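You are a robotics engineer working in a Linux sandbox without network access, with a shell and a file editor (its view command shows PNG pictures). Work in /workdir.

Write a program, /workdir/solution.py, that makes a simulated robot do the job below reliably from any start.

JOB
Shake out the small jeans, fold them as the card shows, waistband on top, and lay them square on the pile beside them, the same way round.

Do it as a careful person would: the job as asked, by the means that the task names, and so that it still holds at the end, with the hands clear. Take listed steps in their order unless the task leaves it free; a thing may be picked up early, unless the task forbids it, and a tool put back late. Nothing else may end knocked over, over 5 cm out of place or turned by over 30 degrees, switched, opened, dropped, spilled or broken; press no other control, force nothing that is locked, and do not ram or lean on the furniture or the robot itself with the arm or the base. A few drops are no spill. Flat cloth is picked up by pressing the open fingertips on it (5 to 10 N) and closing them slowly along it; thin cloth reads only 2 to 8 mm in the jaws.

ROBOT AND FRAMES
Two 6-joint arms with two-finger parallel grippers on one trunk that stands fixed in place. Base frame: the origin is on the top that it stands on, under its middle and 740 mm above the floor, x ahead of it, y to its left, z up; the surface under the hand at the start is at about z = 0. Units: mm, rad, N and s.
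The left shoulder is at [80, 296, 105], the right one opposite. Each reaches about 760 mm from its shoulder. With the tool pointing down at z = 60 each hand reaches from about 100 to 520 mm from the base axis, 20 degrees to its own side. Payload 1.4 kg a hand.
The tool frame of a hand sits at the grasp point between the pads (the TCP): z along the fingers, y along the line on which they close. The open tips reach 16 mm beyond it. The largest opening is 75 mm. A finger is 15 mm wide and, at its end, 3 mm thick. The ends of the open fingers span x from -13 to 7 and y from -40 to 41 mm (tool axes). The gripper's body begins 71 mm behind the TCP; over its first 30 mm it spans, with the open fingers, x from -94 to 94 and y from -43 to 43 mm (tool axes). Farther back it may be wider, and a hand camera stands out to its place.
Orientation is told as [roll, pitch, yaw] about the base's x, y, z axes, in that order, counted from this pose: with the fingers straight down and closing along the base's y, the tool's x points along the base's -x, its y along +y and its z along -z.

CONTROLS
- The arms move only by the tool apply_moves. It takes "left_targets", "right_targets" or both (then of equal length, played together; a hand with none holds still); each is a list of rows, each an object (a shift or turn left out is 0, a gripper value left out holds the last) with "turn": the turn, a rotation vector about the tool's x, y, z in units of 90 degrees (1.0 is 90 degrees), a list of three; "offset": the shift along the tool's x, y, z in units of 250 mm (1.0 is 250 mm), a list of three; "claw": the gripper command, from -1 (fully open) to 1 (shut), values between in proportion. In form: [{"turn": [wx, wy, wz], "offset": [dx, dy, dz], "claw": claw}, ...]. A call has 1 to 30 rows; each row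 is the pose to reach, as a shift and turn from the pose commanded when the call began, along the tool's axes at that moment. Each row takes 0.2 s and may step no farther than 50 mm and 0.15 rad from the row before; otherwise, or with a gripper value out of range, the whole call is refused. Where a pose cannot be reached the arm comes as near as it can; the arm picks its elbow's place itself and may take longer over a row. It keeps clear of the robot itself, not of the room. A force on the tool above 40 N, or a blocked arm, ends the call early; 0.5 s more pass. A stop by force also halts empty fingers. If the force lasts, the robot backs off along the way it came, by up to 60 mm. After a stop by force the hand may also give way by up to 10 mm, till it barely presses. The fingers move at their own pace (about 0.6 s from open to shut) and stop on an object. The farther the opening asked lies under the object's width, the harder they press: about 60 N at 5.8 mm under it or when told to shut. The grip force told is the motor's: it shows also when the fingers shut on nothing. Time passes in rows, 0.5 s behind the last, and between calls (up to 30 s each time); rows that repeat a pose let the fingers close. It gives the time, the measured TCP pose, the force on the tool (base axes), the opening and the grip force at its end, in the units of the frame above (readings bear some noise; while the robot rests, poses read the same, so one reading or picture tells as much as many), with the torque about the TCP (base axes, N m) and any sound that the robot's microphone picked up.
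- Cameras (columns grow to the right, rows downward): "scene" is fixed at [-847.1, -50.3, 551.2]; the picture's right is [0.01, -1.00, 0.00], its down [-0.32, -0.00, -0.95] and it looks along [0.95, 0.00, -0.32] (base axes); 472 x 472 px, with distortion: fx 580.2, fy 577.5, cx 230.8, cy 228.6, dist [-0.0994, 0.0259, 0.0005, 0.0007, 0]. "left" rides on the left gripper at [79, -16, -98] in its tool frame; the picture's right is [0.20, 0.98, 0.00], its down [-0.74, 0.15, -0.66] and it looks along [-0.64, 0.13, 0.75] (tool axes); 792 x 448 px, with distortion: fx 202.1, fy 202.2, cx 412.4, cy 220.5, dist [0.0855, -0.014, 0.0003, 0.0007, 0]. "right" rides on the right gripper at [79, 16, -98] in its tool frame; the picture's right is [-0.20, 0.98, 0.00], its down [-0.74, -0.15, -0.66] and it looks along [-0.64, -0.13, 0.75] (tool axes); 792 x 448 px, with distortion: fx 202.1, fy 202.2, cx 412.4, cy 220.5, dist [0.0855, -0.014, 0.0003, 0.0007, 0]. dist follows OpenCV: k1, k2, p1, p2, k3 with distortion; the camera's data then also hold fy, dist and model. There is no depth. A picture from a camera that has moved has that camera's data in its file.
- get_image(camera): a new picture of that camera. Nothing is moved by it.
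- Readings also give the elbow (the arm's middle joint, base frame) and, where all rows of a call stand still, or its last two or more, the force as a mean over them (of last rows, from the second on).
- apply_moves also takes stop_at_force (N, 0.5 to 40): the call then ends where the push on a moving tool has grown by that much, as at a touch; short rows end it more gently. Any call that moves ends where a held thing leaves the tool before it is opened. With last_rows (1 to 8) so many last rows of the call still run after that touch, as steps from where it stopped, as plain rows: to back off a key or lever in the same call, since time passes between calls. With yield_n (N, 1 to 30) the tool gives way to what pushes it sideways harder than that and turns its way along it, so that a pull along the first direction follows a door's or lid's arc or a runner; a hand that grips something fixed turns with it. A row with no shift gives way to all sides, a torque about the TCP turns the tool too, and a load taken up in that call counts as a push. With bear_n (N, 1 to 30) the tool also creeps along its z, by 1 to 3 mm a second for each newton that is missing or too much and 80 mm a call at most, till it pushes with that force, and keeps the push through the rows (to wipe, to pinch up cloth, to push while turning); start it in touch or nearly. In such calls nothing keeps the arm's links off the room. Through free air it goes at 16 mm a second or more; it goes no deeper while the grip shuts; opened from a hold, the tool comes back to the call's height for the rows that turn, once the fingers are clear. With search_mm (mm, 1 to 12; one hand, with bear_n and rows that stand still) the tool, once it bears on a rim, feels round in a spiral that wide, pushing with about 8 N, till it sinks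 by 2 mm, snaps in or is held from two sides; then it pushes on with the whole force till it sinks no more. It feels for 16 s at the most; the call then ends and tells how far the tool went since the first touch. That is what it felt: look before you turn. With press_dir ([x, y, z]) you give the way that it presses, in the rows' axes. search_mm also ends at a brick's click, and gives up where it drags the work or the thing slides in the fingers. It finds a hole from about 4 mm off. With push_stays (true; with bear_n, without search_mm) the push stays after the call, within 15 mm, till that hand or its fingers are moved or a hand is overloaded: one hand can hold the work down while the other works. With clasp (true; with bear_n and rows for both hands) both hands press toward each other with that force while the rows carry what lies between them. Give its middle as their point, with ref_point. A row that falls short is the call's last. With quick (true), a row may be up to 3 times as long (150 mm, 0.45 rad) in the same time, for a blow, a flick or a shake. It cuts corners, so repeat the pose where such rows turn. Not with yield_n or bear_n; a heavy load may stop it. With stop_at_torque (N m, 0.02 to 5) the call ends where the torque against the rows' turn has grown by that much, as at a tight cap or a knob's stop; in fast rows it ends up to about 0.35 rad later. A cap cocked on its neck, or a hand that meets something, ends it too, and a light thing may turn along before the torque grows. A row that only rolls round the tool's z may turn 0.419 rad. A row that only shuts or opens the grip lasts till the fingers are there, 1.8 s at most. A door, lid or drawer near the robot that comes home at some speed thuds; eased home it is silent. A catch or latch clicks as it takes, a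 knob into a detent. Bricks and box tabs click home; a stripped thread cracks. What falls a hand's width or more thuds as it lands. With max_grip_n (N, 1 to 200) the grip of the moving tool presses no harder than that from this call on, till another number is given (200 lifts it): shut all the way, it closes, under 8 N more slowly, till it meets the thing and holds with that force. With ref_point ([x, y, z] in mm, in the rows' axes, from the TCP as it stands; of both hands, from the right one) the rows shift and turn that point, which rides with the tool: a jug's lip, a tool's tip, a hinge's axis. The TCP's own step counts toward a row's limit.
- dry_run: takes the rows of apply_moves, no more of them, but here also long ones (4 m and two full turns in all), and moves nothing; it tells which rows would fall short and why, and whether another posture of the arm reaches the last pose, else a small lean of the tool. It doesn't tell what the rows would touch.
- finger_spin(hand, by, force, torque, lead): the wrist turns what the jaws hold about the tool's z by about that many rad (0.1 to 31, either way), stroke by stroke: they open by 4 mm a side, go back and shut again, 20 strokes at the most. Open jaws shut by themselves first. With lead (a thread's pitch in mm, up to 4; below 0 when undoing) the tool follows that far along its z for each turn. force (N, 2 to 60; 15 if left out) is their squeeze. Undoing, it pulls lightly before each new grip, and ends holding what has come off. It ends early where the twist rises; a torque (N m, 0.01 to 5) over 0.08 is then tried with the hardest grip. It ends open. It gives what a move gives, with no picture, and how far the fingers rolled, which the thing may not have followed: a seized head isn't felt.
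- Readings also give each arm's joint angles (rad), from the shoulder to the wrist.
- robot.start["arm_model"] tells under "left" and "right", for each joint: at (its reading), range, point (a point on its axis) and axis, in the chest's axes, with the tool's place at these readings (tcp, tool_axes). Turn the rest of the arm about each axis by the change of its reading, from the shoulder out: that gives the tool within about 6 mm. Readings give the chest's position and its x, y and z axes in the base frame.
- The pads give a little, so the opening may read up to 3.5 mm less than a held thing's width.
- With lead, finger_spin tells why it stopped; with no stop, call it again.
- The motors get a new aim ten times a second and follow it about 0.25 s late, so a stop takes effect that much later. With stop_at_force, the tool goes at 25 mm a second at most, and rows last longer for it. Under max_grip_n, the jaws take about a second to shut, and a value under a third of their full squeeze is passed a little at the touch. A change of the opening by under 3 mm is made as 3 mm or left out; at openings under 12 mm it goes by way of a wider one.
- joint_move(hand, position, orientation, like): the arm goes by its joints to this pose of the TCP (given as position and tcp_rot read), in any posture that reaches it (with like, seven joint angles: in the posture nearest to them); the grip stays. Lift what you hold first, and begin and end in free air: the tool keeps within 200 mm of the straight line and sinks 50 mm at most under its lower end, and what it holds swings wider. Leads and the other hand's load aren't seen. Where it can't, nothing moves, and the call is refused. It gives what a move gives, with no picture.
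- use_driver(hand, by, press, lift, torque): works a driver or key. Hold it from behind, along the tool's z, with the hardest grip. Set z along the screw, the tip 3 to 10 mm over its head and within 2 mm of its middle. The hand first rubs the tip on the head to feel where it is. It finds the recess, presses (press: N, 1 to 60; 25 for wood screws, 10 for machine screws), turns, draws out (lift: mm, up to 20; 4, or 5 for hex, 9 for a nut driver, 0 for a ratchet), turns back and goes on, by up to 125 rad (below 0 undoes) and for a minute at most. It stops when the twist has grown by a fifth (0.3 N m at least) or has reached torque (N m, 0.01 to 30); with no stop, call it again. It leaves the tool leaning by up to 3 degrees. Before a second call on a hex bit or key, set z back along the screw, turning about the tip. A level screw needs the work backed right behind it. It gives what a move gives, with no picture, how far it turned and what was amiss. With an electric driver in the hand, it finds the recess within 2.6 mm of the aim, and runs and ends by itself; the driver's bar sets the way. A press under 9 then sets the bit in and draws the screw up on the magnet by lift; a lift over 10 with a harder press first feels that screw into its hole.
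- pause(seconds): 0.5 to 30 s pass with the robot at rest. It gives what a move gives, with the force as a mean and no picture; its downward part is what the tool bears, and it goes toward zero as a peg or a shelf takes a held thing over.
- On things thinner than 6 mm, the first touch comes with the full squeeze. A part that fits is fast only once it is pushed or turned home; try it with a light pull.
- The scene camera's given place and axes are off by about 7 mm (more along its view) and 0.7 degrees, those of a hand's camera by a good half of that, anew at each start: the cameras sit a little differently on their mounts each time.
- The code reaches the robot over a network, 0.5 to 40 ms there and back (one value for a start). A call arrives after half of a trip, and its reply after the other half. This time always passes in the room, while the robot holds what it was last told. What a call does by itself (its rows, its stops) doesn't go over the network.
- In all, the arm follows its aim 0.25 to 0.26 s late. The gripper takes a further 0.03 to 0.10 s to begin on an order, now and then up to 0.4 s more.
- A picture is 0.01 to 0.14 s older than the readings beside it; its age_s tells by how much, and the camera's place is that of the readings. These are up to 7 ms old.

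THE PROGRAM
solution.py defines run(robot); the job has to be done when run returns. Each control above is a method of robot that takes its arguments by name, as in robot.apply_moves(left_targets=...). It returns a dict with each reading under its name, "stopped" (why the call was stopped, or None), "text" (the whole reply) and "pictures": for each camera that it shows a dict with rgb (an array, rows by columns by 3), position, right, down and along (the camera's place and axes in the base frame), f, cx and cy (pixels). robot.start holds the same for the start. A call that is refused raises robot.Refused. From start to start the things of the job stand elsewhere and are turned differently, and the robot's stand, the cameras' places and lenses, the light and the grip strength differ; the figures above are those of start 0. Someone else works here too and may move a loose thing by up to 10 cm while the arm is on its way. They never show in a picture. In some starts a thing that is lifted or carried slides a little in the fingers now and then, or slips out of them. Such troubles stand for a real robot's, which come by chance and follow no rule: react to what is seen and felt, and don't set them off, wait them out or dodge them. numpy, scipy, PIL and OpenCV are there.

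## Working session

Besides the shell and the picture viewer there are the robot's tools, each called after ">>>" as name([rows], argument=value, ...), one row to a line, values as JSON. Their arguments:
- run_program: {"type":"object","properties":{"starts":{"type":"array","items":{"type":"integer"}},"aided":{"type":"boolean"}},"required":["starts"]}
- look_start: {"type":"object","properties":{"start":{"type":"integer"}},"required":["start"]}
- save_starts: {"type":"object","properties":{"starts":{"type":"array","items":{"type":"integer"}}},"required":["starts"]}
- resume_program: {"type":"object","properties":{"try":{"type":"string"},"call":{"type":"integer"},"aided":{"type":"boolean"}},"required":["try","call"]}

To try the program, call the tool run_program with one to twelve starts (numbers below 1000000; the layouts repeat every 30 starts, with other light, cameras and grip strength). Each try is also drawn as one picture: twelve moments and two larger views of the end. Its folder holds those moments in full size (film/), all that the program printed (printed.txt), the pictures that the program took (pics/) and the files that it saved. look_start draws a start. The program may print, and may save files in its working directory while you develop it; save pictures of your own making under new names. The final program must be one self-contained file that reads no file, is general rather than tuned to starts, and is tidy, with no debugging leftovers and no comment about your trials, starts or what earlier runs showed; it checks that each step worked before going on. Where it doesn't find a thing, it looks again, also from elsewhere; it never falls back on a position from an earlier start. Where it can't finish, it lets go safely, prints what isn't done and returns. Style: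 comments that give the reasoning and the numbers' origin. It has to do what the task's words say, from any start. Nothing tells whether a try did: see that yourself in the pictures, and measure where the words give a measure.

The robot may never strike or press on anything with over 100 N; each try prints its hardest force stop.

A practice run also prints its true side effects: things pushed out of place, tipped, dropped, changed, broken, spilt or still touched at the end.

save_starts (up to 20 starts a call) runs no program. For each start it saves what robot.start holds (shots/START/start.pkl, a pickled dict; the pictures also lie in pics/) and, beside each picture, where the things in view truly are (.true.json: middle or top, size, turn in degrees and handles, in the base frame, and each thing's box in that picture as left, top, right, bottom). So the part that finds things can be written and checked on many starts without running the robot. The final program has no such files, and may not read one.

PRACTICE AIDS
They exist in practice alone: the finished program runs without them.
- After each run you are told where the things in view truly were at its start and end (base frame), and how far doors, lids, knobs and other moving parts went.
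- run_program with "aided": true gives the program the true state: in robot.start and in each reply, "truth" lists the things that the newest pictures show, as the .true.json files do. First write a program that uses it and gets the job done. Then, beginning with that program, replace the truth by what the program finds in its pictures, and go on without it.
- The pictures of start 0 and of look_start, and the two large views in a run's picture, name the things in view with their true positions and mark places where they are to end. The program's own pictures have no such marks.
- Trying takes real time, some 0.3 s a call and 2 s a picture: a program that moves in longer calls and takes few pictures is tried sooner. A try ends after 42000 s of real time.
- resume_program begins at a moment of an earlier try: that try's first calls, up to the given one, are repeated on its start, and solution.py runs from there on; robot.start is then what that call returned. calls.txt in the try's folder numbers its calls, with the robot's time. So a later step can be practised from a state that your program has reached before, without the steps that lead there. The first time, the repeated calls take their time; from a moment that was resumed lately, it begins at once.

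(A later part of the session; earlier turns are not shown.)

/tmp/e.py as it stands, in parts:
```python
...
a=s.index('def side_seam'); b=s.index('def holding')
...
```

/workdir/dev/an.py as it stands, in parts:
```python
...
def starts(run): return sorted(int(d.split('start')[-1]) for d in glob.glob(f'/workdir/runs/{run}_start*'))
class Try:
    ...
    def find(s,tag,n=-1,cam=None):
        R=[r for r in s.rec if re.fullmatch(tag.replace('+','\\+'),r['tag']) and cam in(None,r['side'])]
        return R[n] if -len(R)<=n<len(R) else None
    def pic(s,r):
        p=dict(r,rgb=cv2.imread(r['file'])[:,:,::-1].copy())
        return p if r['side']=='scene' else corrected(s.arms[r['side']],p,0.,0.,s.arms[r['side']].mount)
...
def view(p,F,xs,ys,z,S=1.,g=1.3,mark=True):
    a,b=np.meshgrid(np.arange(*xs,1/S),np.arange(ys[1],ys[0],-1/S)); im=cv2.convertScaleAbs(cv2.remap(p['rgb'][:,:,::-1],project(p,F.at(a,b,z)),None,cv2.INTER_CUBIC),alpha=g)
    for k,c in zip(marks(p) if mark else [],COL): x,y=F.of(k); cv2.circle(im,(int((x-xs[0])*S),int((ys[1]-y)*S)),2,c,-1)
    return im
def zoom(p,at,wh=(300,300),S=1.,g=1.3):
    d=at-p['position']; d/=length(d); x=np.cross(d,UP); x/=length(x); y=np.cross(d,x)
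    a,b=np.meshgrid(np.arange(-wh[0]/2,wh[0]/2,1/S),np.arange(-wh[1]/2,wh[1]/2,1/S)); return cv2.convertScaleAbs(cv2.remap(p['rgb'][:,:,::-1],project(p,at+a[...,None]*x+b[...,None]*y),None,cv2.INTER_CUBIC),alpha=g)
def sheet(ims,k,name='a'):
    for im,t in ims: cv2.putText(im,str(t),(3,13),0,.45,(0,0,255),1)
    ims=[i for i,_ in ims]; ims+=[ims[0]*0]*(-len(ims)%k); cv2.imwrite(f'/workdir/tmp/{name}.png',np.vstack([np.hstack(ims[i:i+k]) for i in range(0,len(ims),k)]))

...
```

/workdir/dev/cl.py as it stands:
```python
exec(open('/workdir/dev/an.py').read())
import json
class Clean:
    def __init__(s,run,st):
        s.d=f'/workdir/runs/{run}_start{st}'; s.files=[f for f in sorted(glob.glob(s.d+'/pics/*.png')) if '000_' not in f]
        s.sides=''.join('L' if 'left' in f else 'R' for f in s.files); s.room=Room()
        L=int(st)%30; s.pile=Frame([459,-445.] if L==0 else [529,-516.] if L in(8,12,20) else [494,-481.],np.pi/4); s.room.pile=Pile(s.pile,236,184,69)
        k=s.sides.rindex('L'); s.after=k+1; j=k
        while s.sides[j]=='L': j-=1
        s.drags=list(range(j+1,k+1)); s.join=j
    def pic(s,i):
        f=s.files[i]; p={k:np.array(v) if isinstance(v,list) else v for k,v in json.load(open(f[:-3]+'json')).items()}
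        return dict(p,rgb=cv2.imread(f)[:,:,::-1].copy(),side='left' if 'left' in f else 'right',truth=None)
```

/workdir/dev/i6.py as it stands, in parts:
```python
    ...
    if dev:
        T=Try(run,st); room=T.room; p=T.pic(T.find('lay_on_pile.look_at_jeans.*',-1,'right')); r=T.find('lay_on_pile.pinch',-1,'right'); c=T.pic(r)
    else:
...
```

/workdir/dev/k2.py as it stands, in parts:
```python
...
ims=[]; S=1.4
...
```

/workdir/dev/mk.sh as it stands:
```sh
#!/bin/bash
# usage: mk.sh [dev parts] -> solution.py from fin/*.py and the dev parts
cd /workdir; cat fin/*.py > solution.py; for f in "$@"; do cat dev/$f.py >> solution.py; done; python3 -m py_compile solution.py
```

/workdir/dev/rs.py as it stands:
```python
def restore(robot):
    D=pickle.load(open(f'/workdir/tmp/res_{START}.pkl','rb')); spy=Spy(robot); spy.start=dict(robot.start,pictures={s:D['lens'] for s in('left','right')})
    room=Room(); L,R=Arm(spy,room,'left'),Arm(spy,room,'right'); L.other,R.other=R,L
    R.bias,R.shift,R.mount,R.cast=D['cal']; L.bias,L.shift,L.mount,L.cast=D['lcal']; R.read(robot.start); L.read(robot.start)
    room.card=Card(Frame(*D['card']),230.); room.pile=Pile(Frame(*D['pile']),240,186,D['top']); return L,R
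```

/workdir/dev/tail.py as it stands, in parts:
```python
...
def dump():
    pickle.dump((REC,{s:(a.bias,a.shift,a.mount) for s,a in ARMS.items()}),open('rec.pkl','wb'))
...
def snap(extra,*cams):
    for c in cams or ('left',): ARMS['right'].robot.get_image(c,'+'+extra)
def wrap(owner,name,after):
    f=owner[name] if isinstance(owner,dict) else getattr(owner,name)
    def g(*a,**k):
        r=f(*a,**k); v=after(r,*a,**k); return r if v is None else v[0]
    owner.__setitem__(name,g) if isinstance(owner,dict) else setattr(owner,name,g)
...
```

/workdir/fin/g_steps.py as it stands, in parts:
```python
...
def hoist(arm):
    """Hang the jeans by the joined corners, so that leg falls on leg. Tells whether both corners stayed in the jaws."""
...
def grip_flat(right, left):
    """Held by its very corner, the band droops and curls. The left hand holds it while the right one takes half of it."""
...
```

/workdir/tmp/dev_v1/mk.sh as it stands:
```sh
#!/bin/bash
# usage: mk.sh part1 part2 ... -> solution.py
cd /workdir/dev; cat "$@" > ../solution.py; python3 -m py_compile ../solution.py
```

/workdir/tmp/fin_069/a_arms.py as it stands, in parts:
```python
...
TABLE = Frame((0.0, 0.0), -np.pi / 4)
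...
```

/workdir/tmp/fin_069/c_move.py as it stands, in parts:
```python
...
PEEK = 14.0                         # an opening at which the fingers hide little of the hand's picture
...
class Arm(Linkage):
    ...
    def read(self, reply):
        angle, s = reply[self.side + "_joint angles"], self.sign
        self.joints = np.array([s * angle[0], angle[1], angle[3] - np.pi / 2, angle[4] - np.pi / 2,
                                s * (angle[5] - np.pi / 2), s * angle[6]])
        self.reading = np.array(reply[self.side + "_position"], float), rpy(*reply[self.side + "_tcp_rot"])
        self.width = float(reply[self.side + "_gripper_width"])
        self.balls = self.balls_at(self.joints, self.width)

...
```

```bash
cd /workdir; cat > dev/x27.py <<'E'
wrap(Arm,'squeeze',lambda r,a,w:(print('SQ',a.side,w,a.width),snap('sq','left','right','scene'))[3:] or None)
def run(robot):
    left,right=restore(robot); left.opening=PEEK; right.opening=0.; print('w',right.width); snap('up','right')
    try:
        print(hoist(right),right.width); snap('up','right')
        print(grip_flat(right,left))
    except Trouble as t: print(t)
    dump()
E
dev/mk.sh tail rs x27
```

```text
(no output)
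```

>>> resume_program(try="069_start4042", call=61, aided=true)

```text
start 4042: the program ran to its end; ended at 148 s after 38 calls; force stops 0; side effects: kid jeans is still touched; picture: runs/070_start4042/film.png
truly, at the start (base frame, mm): small jeans middle [228.0, -111.0, 19.0], its own corners (two of the hem, then the upper outer ends) [[234.0, -402.0, 10.0], [323.0, -138.0, 5.0], [312.0, -142.0, 8.0], [219.0, -70.0, 2.0]], the middle of its top edge [301.0, -47.0, 3.0], 39% lying open; folded small jeans middle [494.0, -481.0, 64.0], turned -45.0 degrees; folded small jeans middle [484.0, -484.0, 39.0], turned -44.0 degrees; jeans folding card middle [532.0, -91.0, 133.0], turned -49.0 degrees; folded small jeans middle [495.0, -481.0, 13.0], turned -46.0 degrees
truly, at the end (base frame, mm): small jeans middle [184.0, 12.0, 94.0], its own corners (two of the hem, then the upper outer ends) [[121.0, 27.0, 2.0], [151.0, 56.0, 2.0], [144.0, 3.0, 304.0], [135.0, 16.0, 298.0]], the middle of its top edge [124.0, 93.0, 261.0], 21% lying open; jeans folding card middle [532.0, -91.0, 133.0], turned -49.0 degrees
w 6.9
True 6.7
SQ left 0 7.0
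SQ right 75.0 75.0
SQ right 0 5.8
SQ left 20 20.0
True
```

```bash
cd /workdir; grep PIC runs/070_start4042/log.txt | cut -c1-200; python3 - <<'E'
exec(open('/workdir/dev/an.py').read())
T=Try('070',4042); ims=[]
for r in T.rec:
    p=T.pic(r)
    if r['side']=='scene': continue
    ims.append((zoom(p,r['tip'],(180,180),1.7,1.5),r['tag']+' '+r['side']+' %.1f'%r['width']))
sheet(ims,6,'b')
E
cat dev/j2.py; cat dev/j3.py; cat dev/k2.py
```

```text
PIC 0 run+up right tip [468, 75, 48] w 6.9 [[84, -9, 8], [67, 192, 7], [479, 76, 55], [479, 74, 39], [477, -8, 22]] top 67.0
PIC 1 hoist+f left tip [8, 160, 642] w 6.7 [[-95, 93, 14], [-58, 127, 12], [6, 165, 641], [-5, 173, 644], [54, 226, 581]] top 644.0
PIC 2 run+up right tip [8, 160, 642] w 6.7 [[-98, 93, 15], [-60, 128, 12], [6, 165, 641], [-5, 173, 644], [54, 226, 581]] top 644.0
PIC 3 grip_flat+f left tip [120, 113, 301] w 6.7 [[66, 105, 2], [68, 146, 2], [120, 122, 307], [108, 122, 301], [116, 198, 235]] top 308.0
PIC 4 grip_flat+sq left tip [117, 119, 305] w 6.7 [[66, 105, 2], [68, 146, 2], [117, 127, 312], [106, 129, 306], [83, 194, 233]] top 313.0
PIC 5 grip_flat+sq right tip [117, 119, 305] w 6.7 [[66, 105, 2], [68, 146, 2], [117, 127, 312], [106, 129, 306], [83, 194, 233]] top 313.0
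PIC 6 grip_flat+sq scene tip [117, 119, 305] w 6.7 [[66, 105, 2], [68, 146, 2], [117, 127, 312], [106, 129, 306], [83, 194, 233]] top 313.0
PIC 7 grip_flat+f left tip [119, 119, 308] w 6.6 [[66, 105, 2], [67, 146, 2], [120, 120, 310], [107, 127, 310], [69, 212, 310]] top 320.0
PIC 8 grip_flat+sq left tip [119, 118, 305] w 75.0 [[66, 105, 2], [67, 146, 2], [129, 131, 315], [112, 127, 313], [69, 212, 310]] top 320.0
PIC 9 grip_flat+sq right tip [119, 118, 305] w 75.0 [[66, 105, 2], [67, 146, 2], [129, 131, 315], [112, 127, 313], [69, 212, 310]] top 320.0
PIC 10 grip_flat+sq scene tip [119, 118, 305] w 75.0 [[66, 105, 2], [67, 146, 2], [129, 131, 315], [112, 127, 313], [69, 212, 310]] top 320.0
PIC 11 grip_flat+f left tip [91, 147, 270] w 75.0 [[66, 105, 2], [67, 146, 2], [130, 132, 315], [112, 128, 313], [69, 212, 310]] top 320.0
PIC 12 grip_flat+sq left tip [94, 152, 269] w 5.8 [[66, 105, 2], [67, 146, 2], [127, 124, 313], [112, 127, 313], [66, 209, 310]] top 320.0
PIC 13 grip_flat+sq right tip [94, 152, 269] w 5.8 [[66, 105, 2], [67, 146, 2], [127, 124, 313], [112, 127, 313], [66, 209, 310]] top 320.0
PIC 14 grip_flat+sq scene tip [94, 152, 269] w 5.8 [[66, 105, 2], [67, 146, 2], [127, 124, 313], [112, 127, 313], [66, 209, 310]] top 320.0
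PIC 15 grip_flat+sq left tip [94, 152, 269] w 5.8 [[66, 105, 2], [67, 146, 2], [126, 124, 310], [110, 126, 310], [70, 213, 304]] top 316.0
PIC 16 grip_flat+sq right tip [94, 152, 269] w 5.8 [[66, 105, 2], [67, 146, 2], [126, 124, 310], [110, 126, 310], [70, 213, 304]] top 316.0
PIC 17 grip_flat+sq scene tip [94, 152, 269] w 5.8 [[66, 105, 2], [67, 146, 2], [126, 124, 310], [110, 126, 310], [70, 213, 304]] top 316.0
PIC 18 grip_flat+f left tip [91, 153, 273] w 5.8 [[66, 105, 2], [67, 146, 2], [99, 105, 304], [84, 108, 297], [21, 156, 263]] top 305.0
import pickle,glob,sys,numpy as np,re
exec(open('/workdir/tmp/clean_057.py').read())
def I(*v): return np.round(np.hstack(v)).astype(int).tolist()
for d in sorted(sum([glob.glob(f'/workdir/runs/{r}_*') for r in sys.argv[1:]],[])):
    REC=pickle.load(open(d+'/rec.pkl','rb'))[0]
    r=[r for r in REC if r['tag']=='draw_out+hang' and r['truth']]
    if not r: continue
    r=r[0]; t=r['truth']; W=re.findall(r'find_legs \(\S+ \S+ (\S+)',open(d+'/log.txt').read())
    print(d[14:],r['width'],[I(r['turn'].T@(np.array(k)-r['tip'])) for k in t['own_corners'][2:]+[t['neck']]],'hemz',I([k[2]-r['tip'][2] for k in t['own_corners'][:2]]),W)
import glob,sys,re
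for d in sorted(sum([glob.glob(f'/workdir/runs/{r}_*') for r in sys.argv[1:]],[])):
    out=[];last=None
    for l in open(d+'/log.txt'):
        m=re.match(r'  move (\S+) (\w) .* w (\S+)(.*)',l)
        if not m: continue
        st=m[1].split('.')[0]
        if st not in('spread','fold_over','join_corners','hoist','grip_flat','halve') or float(m[3])>12: continue
        k=st[:2]+m[2]
        if k!=last: out.append('|'+k); last=k
        if out[-1]!=m[3]: out.append(m[3])
        if 'left' in m[4]: out.append('!')
    print(d[14:].replace('start',''),' '.join(out))
# aided run: seam sequence, corner offsets at the hoist, end views
exec(open('/workdir/dev/an.py').read())
ims=[]; S=1.4
for run in sys.argv[1:]:
  for st in starts(run):
    T=Try(run,st); r=T.find('hoist+f'); c=np.array(r['truth']['own_corners'][2:]) if r['truth'] else None
    print(st,[l.split('@')[1] for l in T.log if l.startswith(('SEAM','OFF'))],'gap',c is not None and I(r['turn'].T@(c[0]-c[1])))
    T.room.card=Card(TABLE.moved(380,400),230.); T.room.pile=None
    a=T.arms['right']; cast=lambda p:dict(p,cast=None)
    pile=find_pile(T.room,cast(T.pic(T.find('lay_on_pile.look_at_pile'))),T.pile.origin,69.); T.room.pile=pile; p=cast(T.pic(T.find('inspect')))
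    pts=nearest(patches(T.room,Chart(p,100.).denim),pile.middle.origin); x,y=pile.middle.of(pts); F=find_packet(T.room,p)
    print('     packet x',I(np.percentile(x,[.2,99.8])),'y',I(np.percentile(y,[.2,99.8])),'box',I(box(pts)[1:]),'turn',I(np.degrees(F.angle-pile.middle.angle)))
    im=view(p,pile.middle.moved(0,0,180),(-165,165),(-130,130),100,S,mark=False)
    for g,c in((0,(0,255,0)),(25,(0,0,255))): cv2.rectangle(im,(int((165-120-g)*S),int((130-93-g)*S)),(int((165+120+g)*S),int((130+93+g)*S)),c,1)
    ims.append((im,st))
sheet(ims,4)[ WARN:0@1.043] global loadsave.cpp:275 findDecoder imread_(''): can't open/read file: check file path/integrity
Traceback (most recent call last):
  File "<stdin>", line 4, in <module>
  File "<string>", line 23, in pic
TypeError: 'NoneType' object is not subscriptable
```

View /workdir/tmp/b.png

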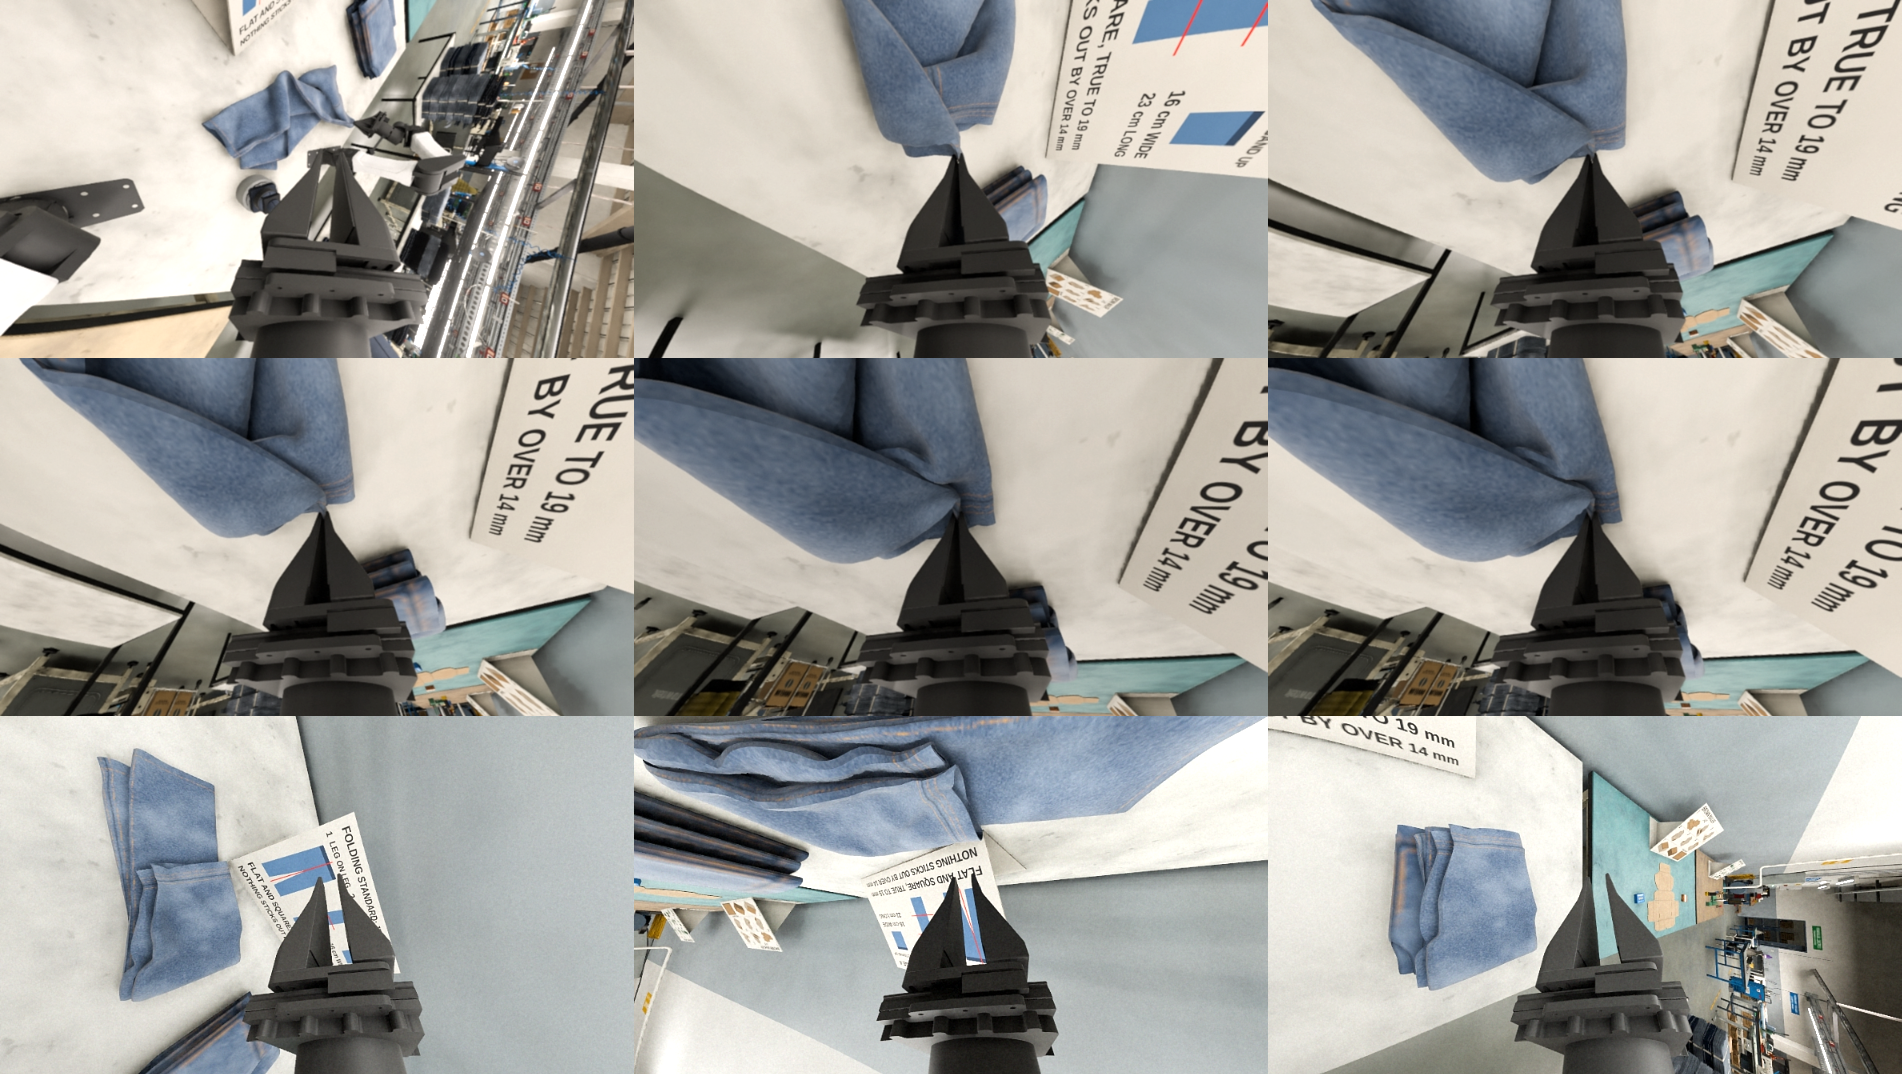

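```bash
cd /workdir; python3 dev/j3.py 068 052; python3 dev/j2.py 068 052; python3 - <<'E'
exec(open('/workdir/dev/an.py').read())
T=Try('070',4042); ims=[]
fs={c:sorted(glob.glob(f'{T.d}/pics/*_{c}.png')) for c in('left','right','scene')}
for r in T.rec[::-1]: r['file']=fs[r['side']].pop()
for r in T.rec:
    if r['side']=='scene': continue
    p=T.pic(r)
    ims.append((zoom(p,r['tip'],(180,180),1.7,1.5),r['tag']+' '+r['side']+' %.1f'%r['width']))
sheet(ims,6,'b')
E
```

```text
052_1872 |spr 3.8 3.7 |for 3.6 3.7 |jor 3.7 3.8 3.7 3.6 3.7 7.4 7.1 |hor 5.0 5.2 |grr 5.2 |grl 5.8 |grr 5.2 5.0 4.9
052_1903 |spr 4.1 3.7 |for 3.7 |jor 3.7 3.9 3.7 3.9 3.7 3.9 8.5 5.4 |hor 5.3 |grr 5.3 |grl 5.3 |grr 5.3 4.4
052_1934 |spr 4.0 3.8 |for 3.8 |jor 3.8 7.2 7.0 |hor 7.0 |grr 6.9 |grl 5.7 |grr 6.9 4.5 4.3
052_1965 |spr 3.6 3.4 |for 3.4 |jor 3.4 7.0 6.8 |hor 6.7 |grr 6.7 |grl 7.7 7.6 |grr 6.7 4.7 4.6
052_1996 |spr 4.0 3.6 |for 3.6 |jor 3.6 6.4 6.2 |hor 6.0 |grr 5.2 |grl 7.6 |grr 5.2 4.8
052_2027 |spr 4.0 |for 4.0 |jor 4.0 6.6 6.3 |hor 6.3 |grr 6.3 |grl 5.6 |grr 6.3 4.6
052_2058 |spr 3.6 3.4 3.6 |for 3.4 |jor 3.4 6.2 6.0 |hor 4.8 |grr 4.8 |grl 6.5 |grr 4.3 6.0
052_2089 |spr 4.1 3.7 |for 3.7 |jor 3.7 3.9 3.7 3.9 3.7 3.9 7.8 7.0 |hor 7.0 4.8 |grr 4.8 |grl 6.8 |grr 4.8 4.4
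052_2120 |spr 4.1 2.9 |for 2.9 |jor 2.9 8.4 8.1 |hor 5.2 |grr 5.2 |grl 6.4 |grr 5.2 4.9
052_2151 |spr 4.0 2.9 |for 2.9 2.7 |jor 2.7 6.1 5.2 |hor 5.2 |grr 5.4 |grl 5.8 |grr 5.2 4.3
052_2182 |spr 3.0 2.9 |for 2.9 |jor 2.9 6.7 6.4 |hor 6.2 |grr 6.2 |grl 5.6 |grr 6.2 6.4 6.1
052_2213 |spr 4.0 3.8 |for 3.8 |jor 3.8 6.8 6.5 |hor 6.5 6.6 |grr 6.6 |grl 6.5 |grr 6.5 7.0
068_1686 |spr 2.8 |for 2.8 |jor 2.8 7.6 7.0 |hor 6.8 |grr 6.8 |grl 5.6 |grr 6.8 4.4
068_1748 |spr 3.2 3.0 |for 3.0 |jor 3.0 7.1 6.7 |hor 6.7 |grr 6.7 |grl 5.8 |grr 6.7 4.6 4.4
068_1779 |spr 2.9 2.6 |for 2.6 |jor 2.6 7.7 6.4 |hor 6.4 |grr 6.4 |grl 5.8 |grr 6.4 4.5
068_2306 |spr 3.9 3.6 |for 3.6 |jor 3.6 6.6 6.4 |hor 6.4 |grr 6.4 |grl 5.9 |grr 6.4 4.6 4.5
068_2399 |spr 3.1 |for 2.8 |jor 2.8 4.7 |hor 4.7 |grr 4.7 |grl 7.1 |grr 4.7
068_3112 |spr 2.8 2.5 |for 2.5 |jor 2.5 6.4 6.2 |hor 6.2 |grr 6.2 |grl 5.9 |grr 6.2 4.5
068_3143 |spr 3.6 3.2 |for 3.2 |jor 3.2 6.8 6.4 |hor 6.8 |grr 6.8 |grl 5.2 |grr 6.8 4.4
068_3329 |spr 3.8 3.4 |for 3.4 |jor 3.4 3.6 7.6 7.0 |hor 7.0 |grr 7.0 |grl 5.4 |grr 7.0 4.8
068_3453 |spr 2.3 |for 2.3 |jor 2.3 6.6 6.2 |hor 6.2 |grr 6.2 |grl 6.2 |grr 6.2 5.1
068_3515 |spr 4.2 3.9 |for 3.9 |jor 3.9 6.5 6.2 |hor 6.2 |grr 6.0 |grl 5.2 |grr 6.0 4.7 4.4
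068_3732 |spr 4.2 3.8 |for 3.8 |jor 3.8 5.8 |hor 5.8 |grr 5.8 |grl 6.1 |grr 5.4 4.5
068_3794 |spr 3.9 3.6 |for 3.6 |jor 3.6 4.7 |hor 4.7 4.4 |grr 4.4 |grl 5.2 |grr 4.4 4.7
052_start1872 5.0 [[-69, 15, -32], [-64, 29, -28], [-23, 90, 11]] hemz [-579, -567] ['172', '143', '139']
052_start1903 4.4 [[-71, 3, -32], [-64, 7, -40], [-35, 82, 4]] hemz [-585, -566] ['117', '116']
052_start1934 4.3 [[-68, 13, -26], [-61, 28, -9], [-24, 87, 23]] hemz [-591, -579] ['131']
052_start1965 4.6 [[-68, 19, -34], [-55, 25, -21], [-26, 63, 44]] hemz [-596, -587] ['124']
052_start1996 4.8 [[-70, 12, -25], [-57, 15, -24], [-39, 82, 18]] hemz [-585, -568] ['121']
052_start2027 4.6 [[-66, 3, -35], [-59, 9, -41], [-31, 66, 31]] hemz [-601, -584] ['117']
052_start2058 6.0 [[-63, 15, -12], [-56, 24, -15], [-26, 83, 34]] hemz [-590, -582] ['129']
052_start2089 4.4 [[-74, 25, -26], [-66, 41, -12], [-25, 90, 25]] hemz [-589, -578] ['130']
052_start2120 4.9 [[-68, 13, -32], [-57, 31, -18], [-18, 63, 40]] hemz [-558, -578] ['160', '135']
052_start2151 4.3 [[-67, 13, -29], [-64, 23, -24], [-27, 80, 28]] hemz [-585, -571] ['119', '119']
052_start2182 4.5 [[-66, 20, -26], [-64, 31, -4], [-23, 74, 41]] hemz [-585, -581] ['130', '137', '142', '143']
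052_start2213 7.0 [[-66, 16, -28], [-53, 19, -20], [-32, 69, 42]] hemz [-601, -590] ['119', '129']
068_start1686 4.4 [[-67, 13, -31], [-57, 20, -8], [-24, 72, 32]] hemz [-590, -578] ['126']
068_start1748 4.4 [[-75, 13, -43], [-64, 21, -21], [-49, 69, 19]] hemz [-588, -572] ['117']
068_start1779 4.5 [[-60, 10, -26], [-57, 19, -21], [-21, 68, 37]] hemz [-590, -583] ['125', '128']
068_start2306 4.5 [[-72, 11, -34], [-66, 22, -16], [-29, 75, 24]] hemz [-588, -577] ['141', '148', '154', '148', '150']
068_start2399 4.7 [[-70, 0, -45], [-75, 19, -22], [-28, 53, 33]] hemz [-574, -570] ['140', '141', '144', '141']
068_start3112 4.5 [[-61, 15, -24], [-59, 24, -12], [-23, 57, 52]] hemz [-588, -585] ['131', '134']
068_start3143 4.4 [[-70, 20, -40], [-64, 24, -16], [-44, 76, 20]] hemz [-582, -577] ['120', '124']
068_start3329 4.8 [[-77, 14, -31], [-67, 31, -13], [-29, 74, 34]] hemz [-577, -569] ['125']
068_start3453 4.7 [[-70, 14, -35], [-68, 23, -16], [-34, 84, 12]] hemz [-585, -572] ['126']
068_start3515 4.4 [[-82, 14, -40], [-73, 17, -41], [-44, 87, 1]] hemz [-588, -572] ['115']
068_start3732 4.5 [[-75, 12, -32], [-67, 19, -34], [-34, 79, 25]] hemz [-590, -575] ['132', '134']
068_start3794 4.7 [[-70, 10, -32], [-84, 29, -28], [-27, 91, 17]] hemz [-572, -581] ['129']
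```

View /workdir/tmp/b.png

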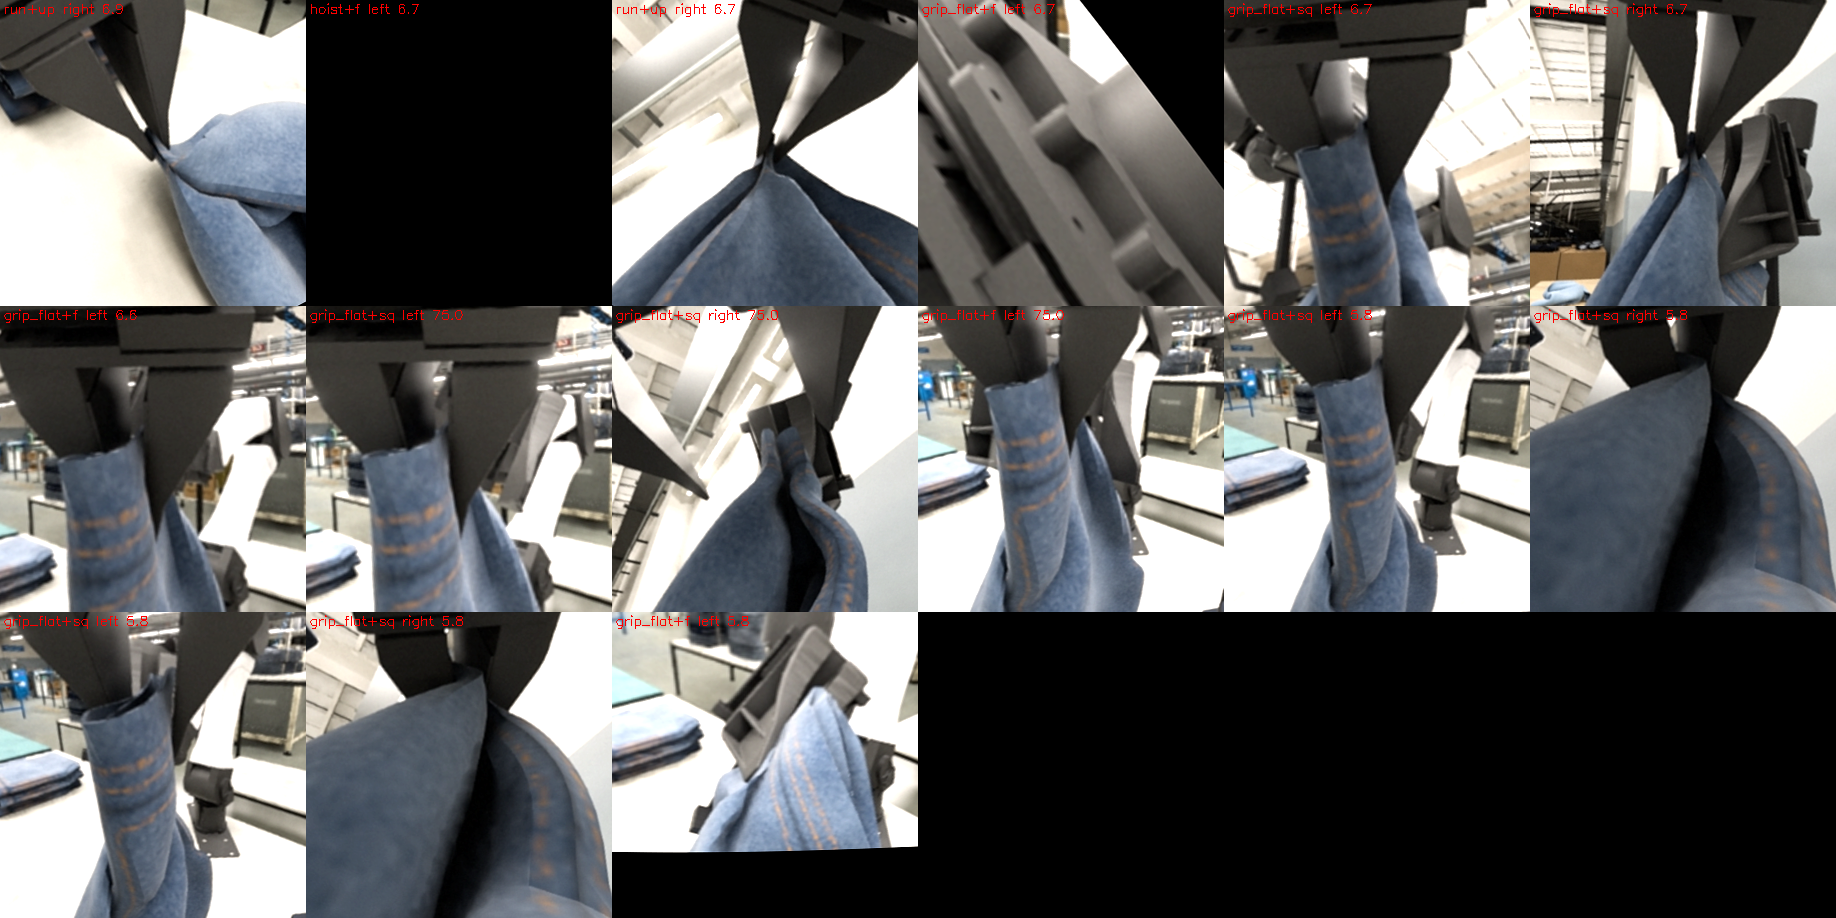

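```bash
cd /workdir; python3 - <<'E'
exec(open('/workdir/dev/cl.py').read())
ims=[]
for st in starts('069'):
    T=Clean('069',st); p=T.pic(T.after+1)
    ims.append((view(p,TABLE,(40,560),(-40,260),15,.9),'%d drags %d'%(st,len(T.drags))))
sheet(ims,4,'b')
E
```

```text
(no output)
```

View /workdir/tmp/b.png

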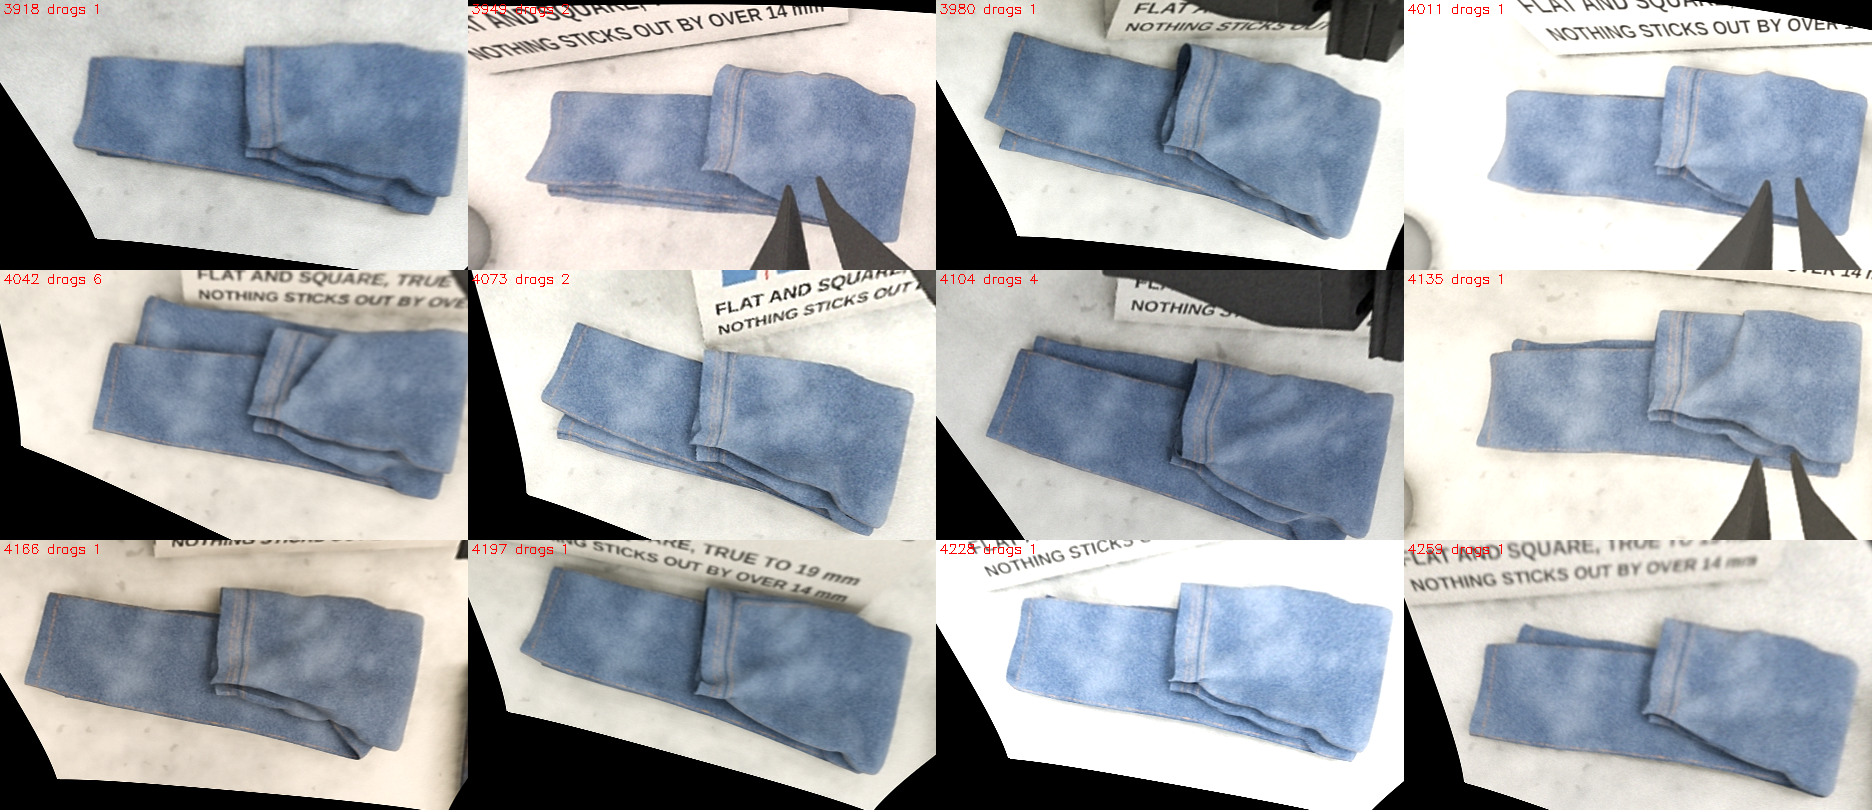

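```bash
cd /workdir; python3 dev/j3.py 042 043 044 045 046 047 049 050 051 2>/dev/null | awk '{print $1,$(NF-3),$(NF-2),$(NF-1),$NF}' | column -c 200
```

```text
053 clean (tmp/clean_053.py) starts 2244..2585bash: column: command not found
```

```bash
cd /workdir; cat > dev/l1.py <<'E'
# aided runs: reading after the right's flat grip, and the packet on the table
exec(open('/workdir/dev/an.py').read())
ims=[]; W=[]
for run in sys.argv[1:]:
  for st in starts(run):
    T=Try(run,st); w=[float(re.search(r' w (\S+)',l)[1]) for l in T.log if l.startswith('  move grip_flat r')]
    k=[i for i,v in enumerate(w) if v>70]
    if not k: continue
    first=[v for v in w[k[0]:] if v<70][0]; W.append(first)
    r=T.find('lay_on_pile.look_at_jeans',0)
    if first>5.4 and r: ims.append((view(T.pic(r),TABLE,(40,560),(-40,260),15,.7,mark=False),'%s/%d w %.1f -> %.1f'%(run,st,first,w[-1])))
print(np.sort(W)); sheet(ims,5,'b')
E
python3 dev/l1.py 039 040 041 042 043 044 046 047 049 052 068
```

```text
[4.3 4.3 4.3 4.3 4.4 4.4 4.4 4.4 4.4 4.4 4.4 4.5 4.5 4.5 4.5 4.5 4.5 4.5 4.5 4.5 4.5 4.5 4.5 4.5 4.6 4.6 4.6 4.6 4.6 4.6 4.6 4.6 4.6 4.6 4.6 4.6 4.6 4.6 4.6 4.7 4.7 4.7 4.7 4.7 4.7 4.7 4.7 4.7 4.7
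 4.7 4.8 4.8 4.8 4.8 4.8 4.8 4.8 4.8 4.8 4.8 4.8 4.8 4.8 4.9 4.9 4.9 4.9 4.9 4.9 4.9 5.  5.  5.  5.1 5.1 5.1 5.2 5.2 5.2 5.2 5.2 5.2 5.2 5.3 5.3 5.3 5.3 5.3 5.3 5.3 5.4 5.4 5.5 5.5 5.5 5.5 5.6 5.6
 5.6 5.9 6.  6.  6.  6.1 6.1 6.1 6.1 6.2 6.2 6.3 6.4 6.4 6.4 6.5 6.5 6.5 6.5 6.7 6.8 6.8 6.8 7.  7.  7.  7.1 7.1 7.5 7.5 7.6 8.2 8.3]
```

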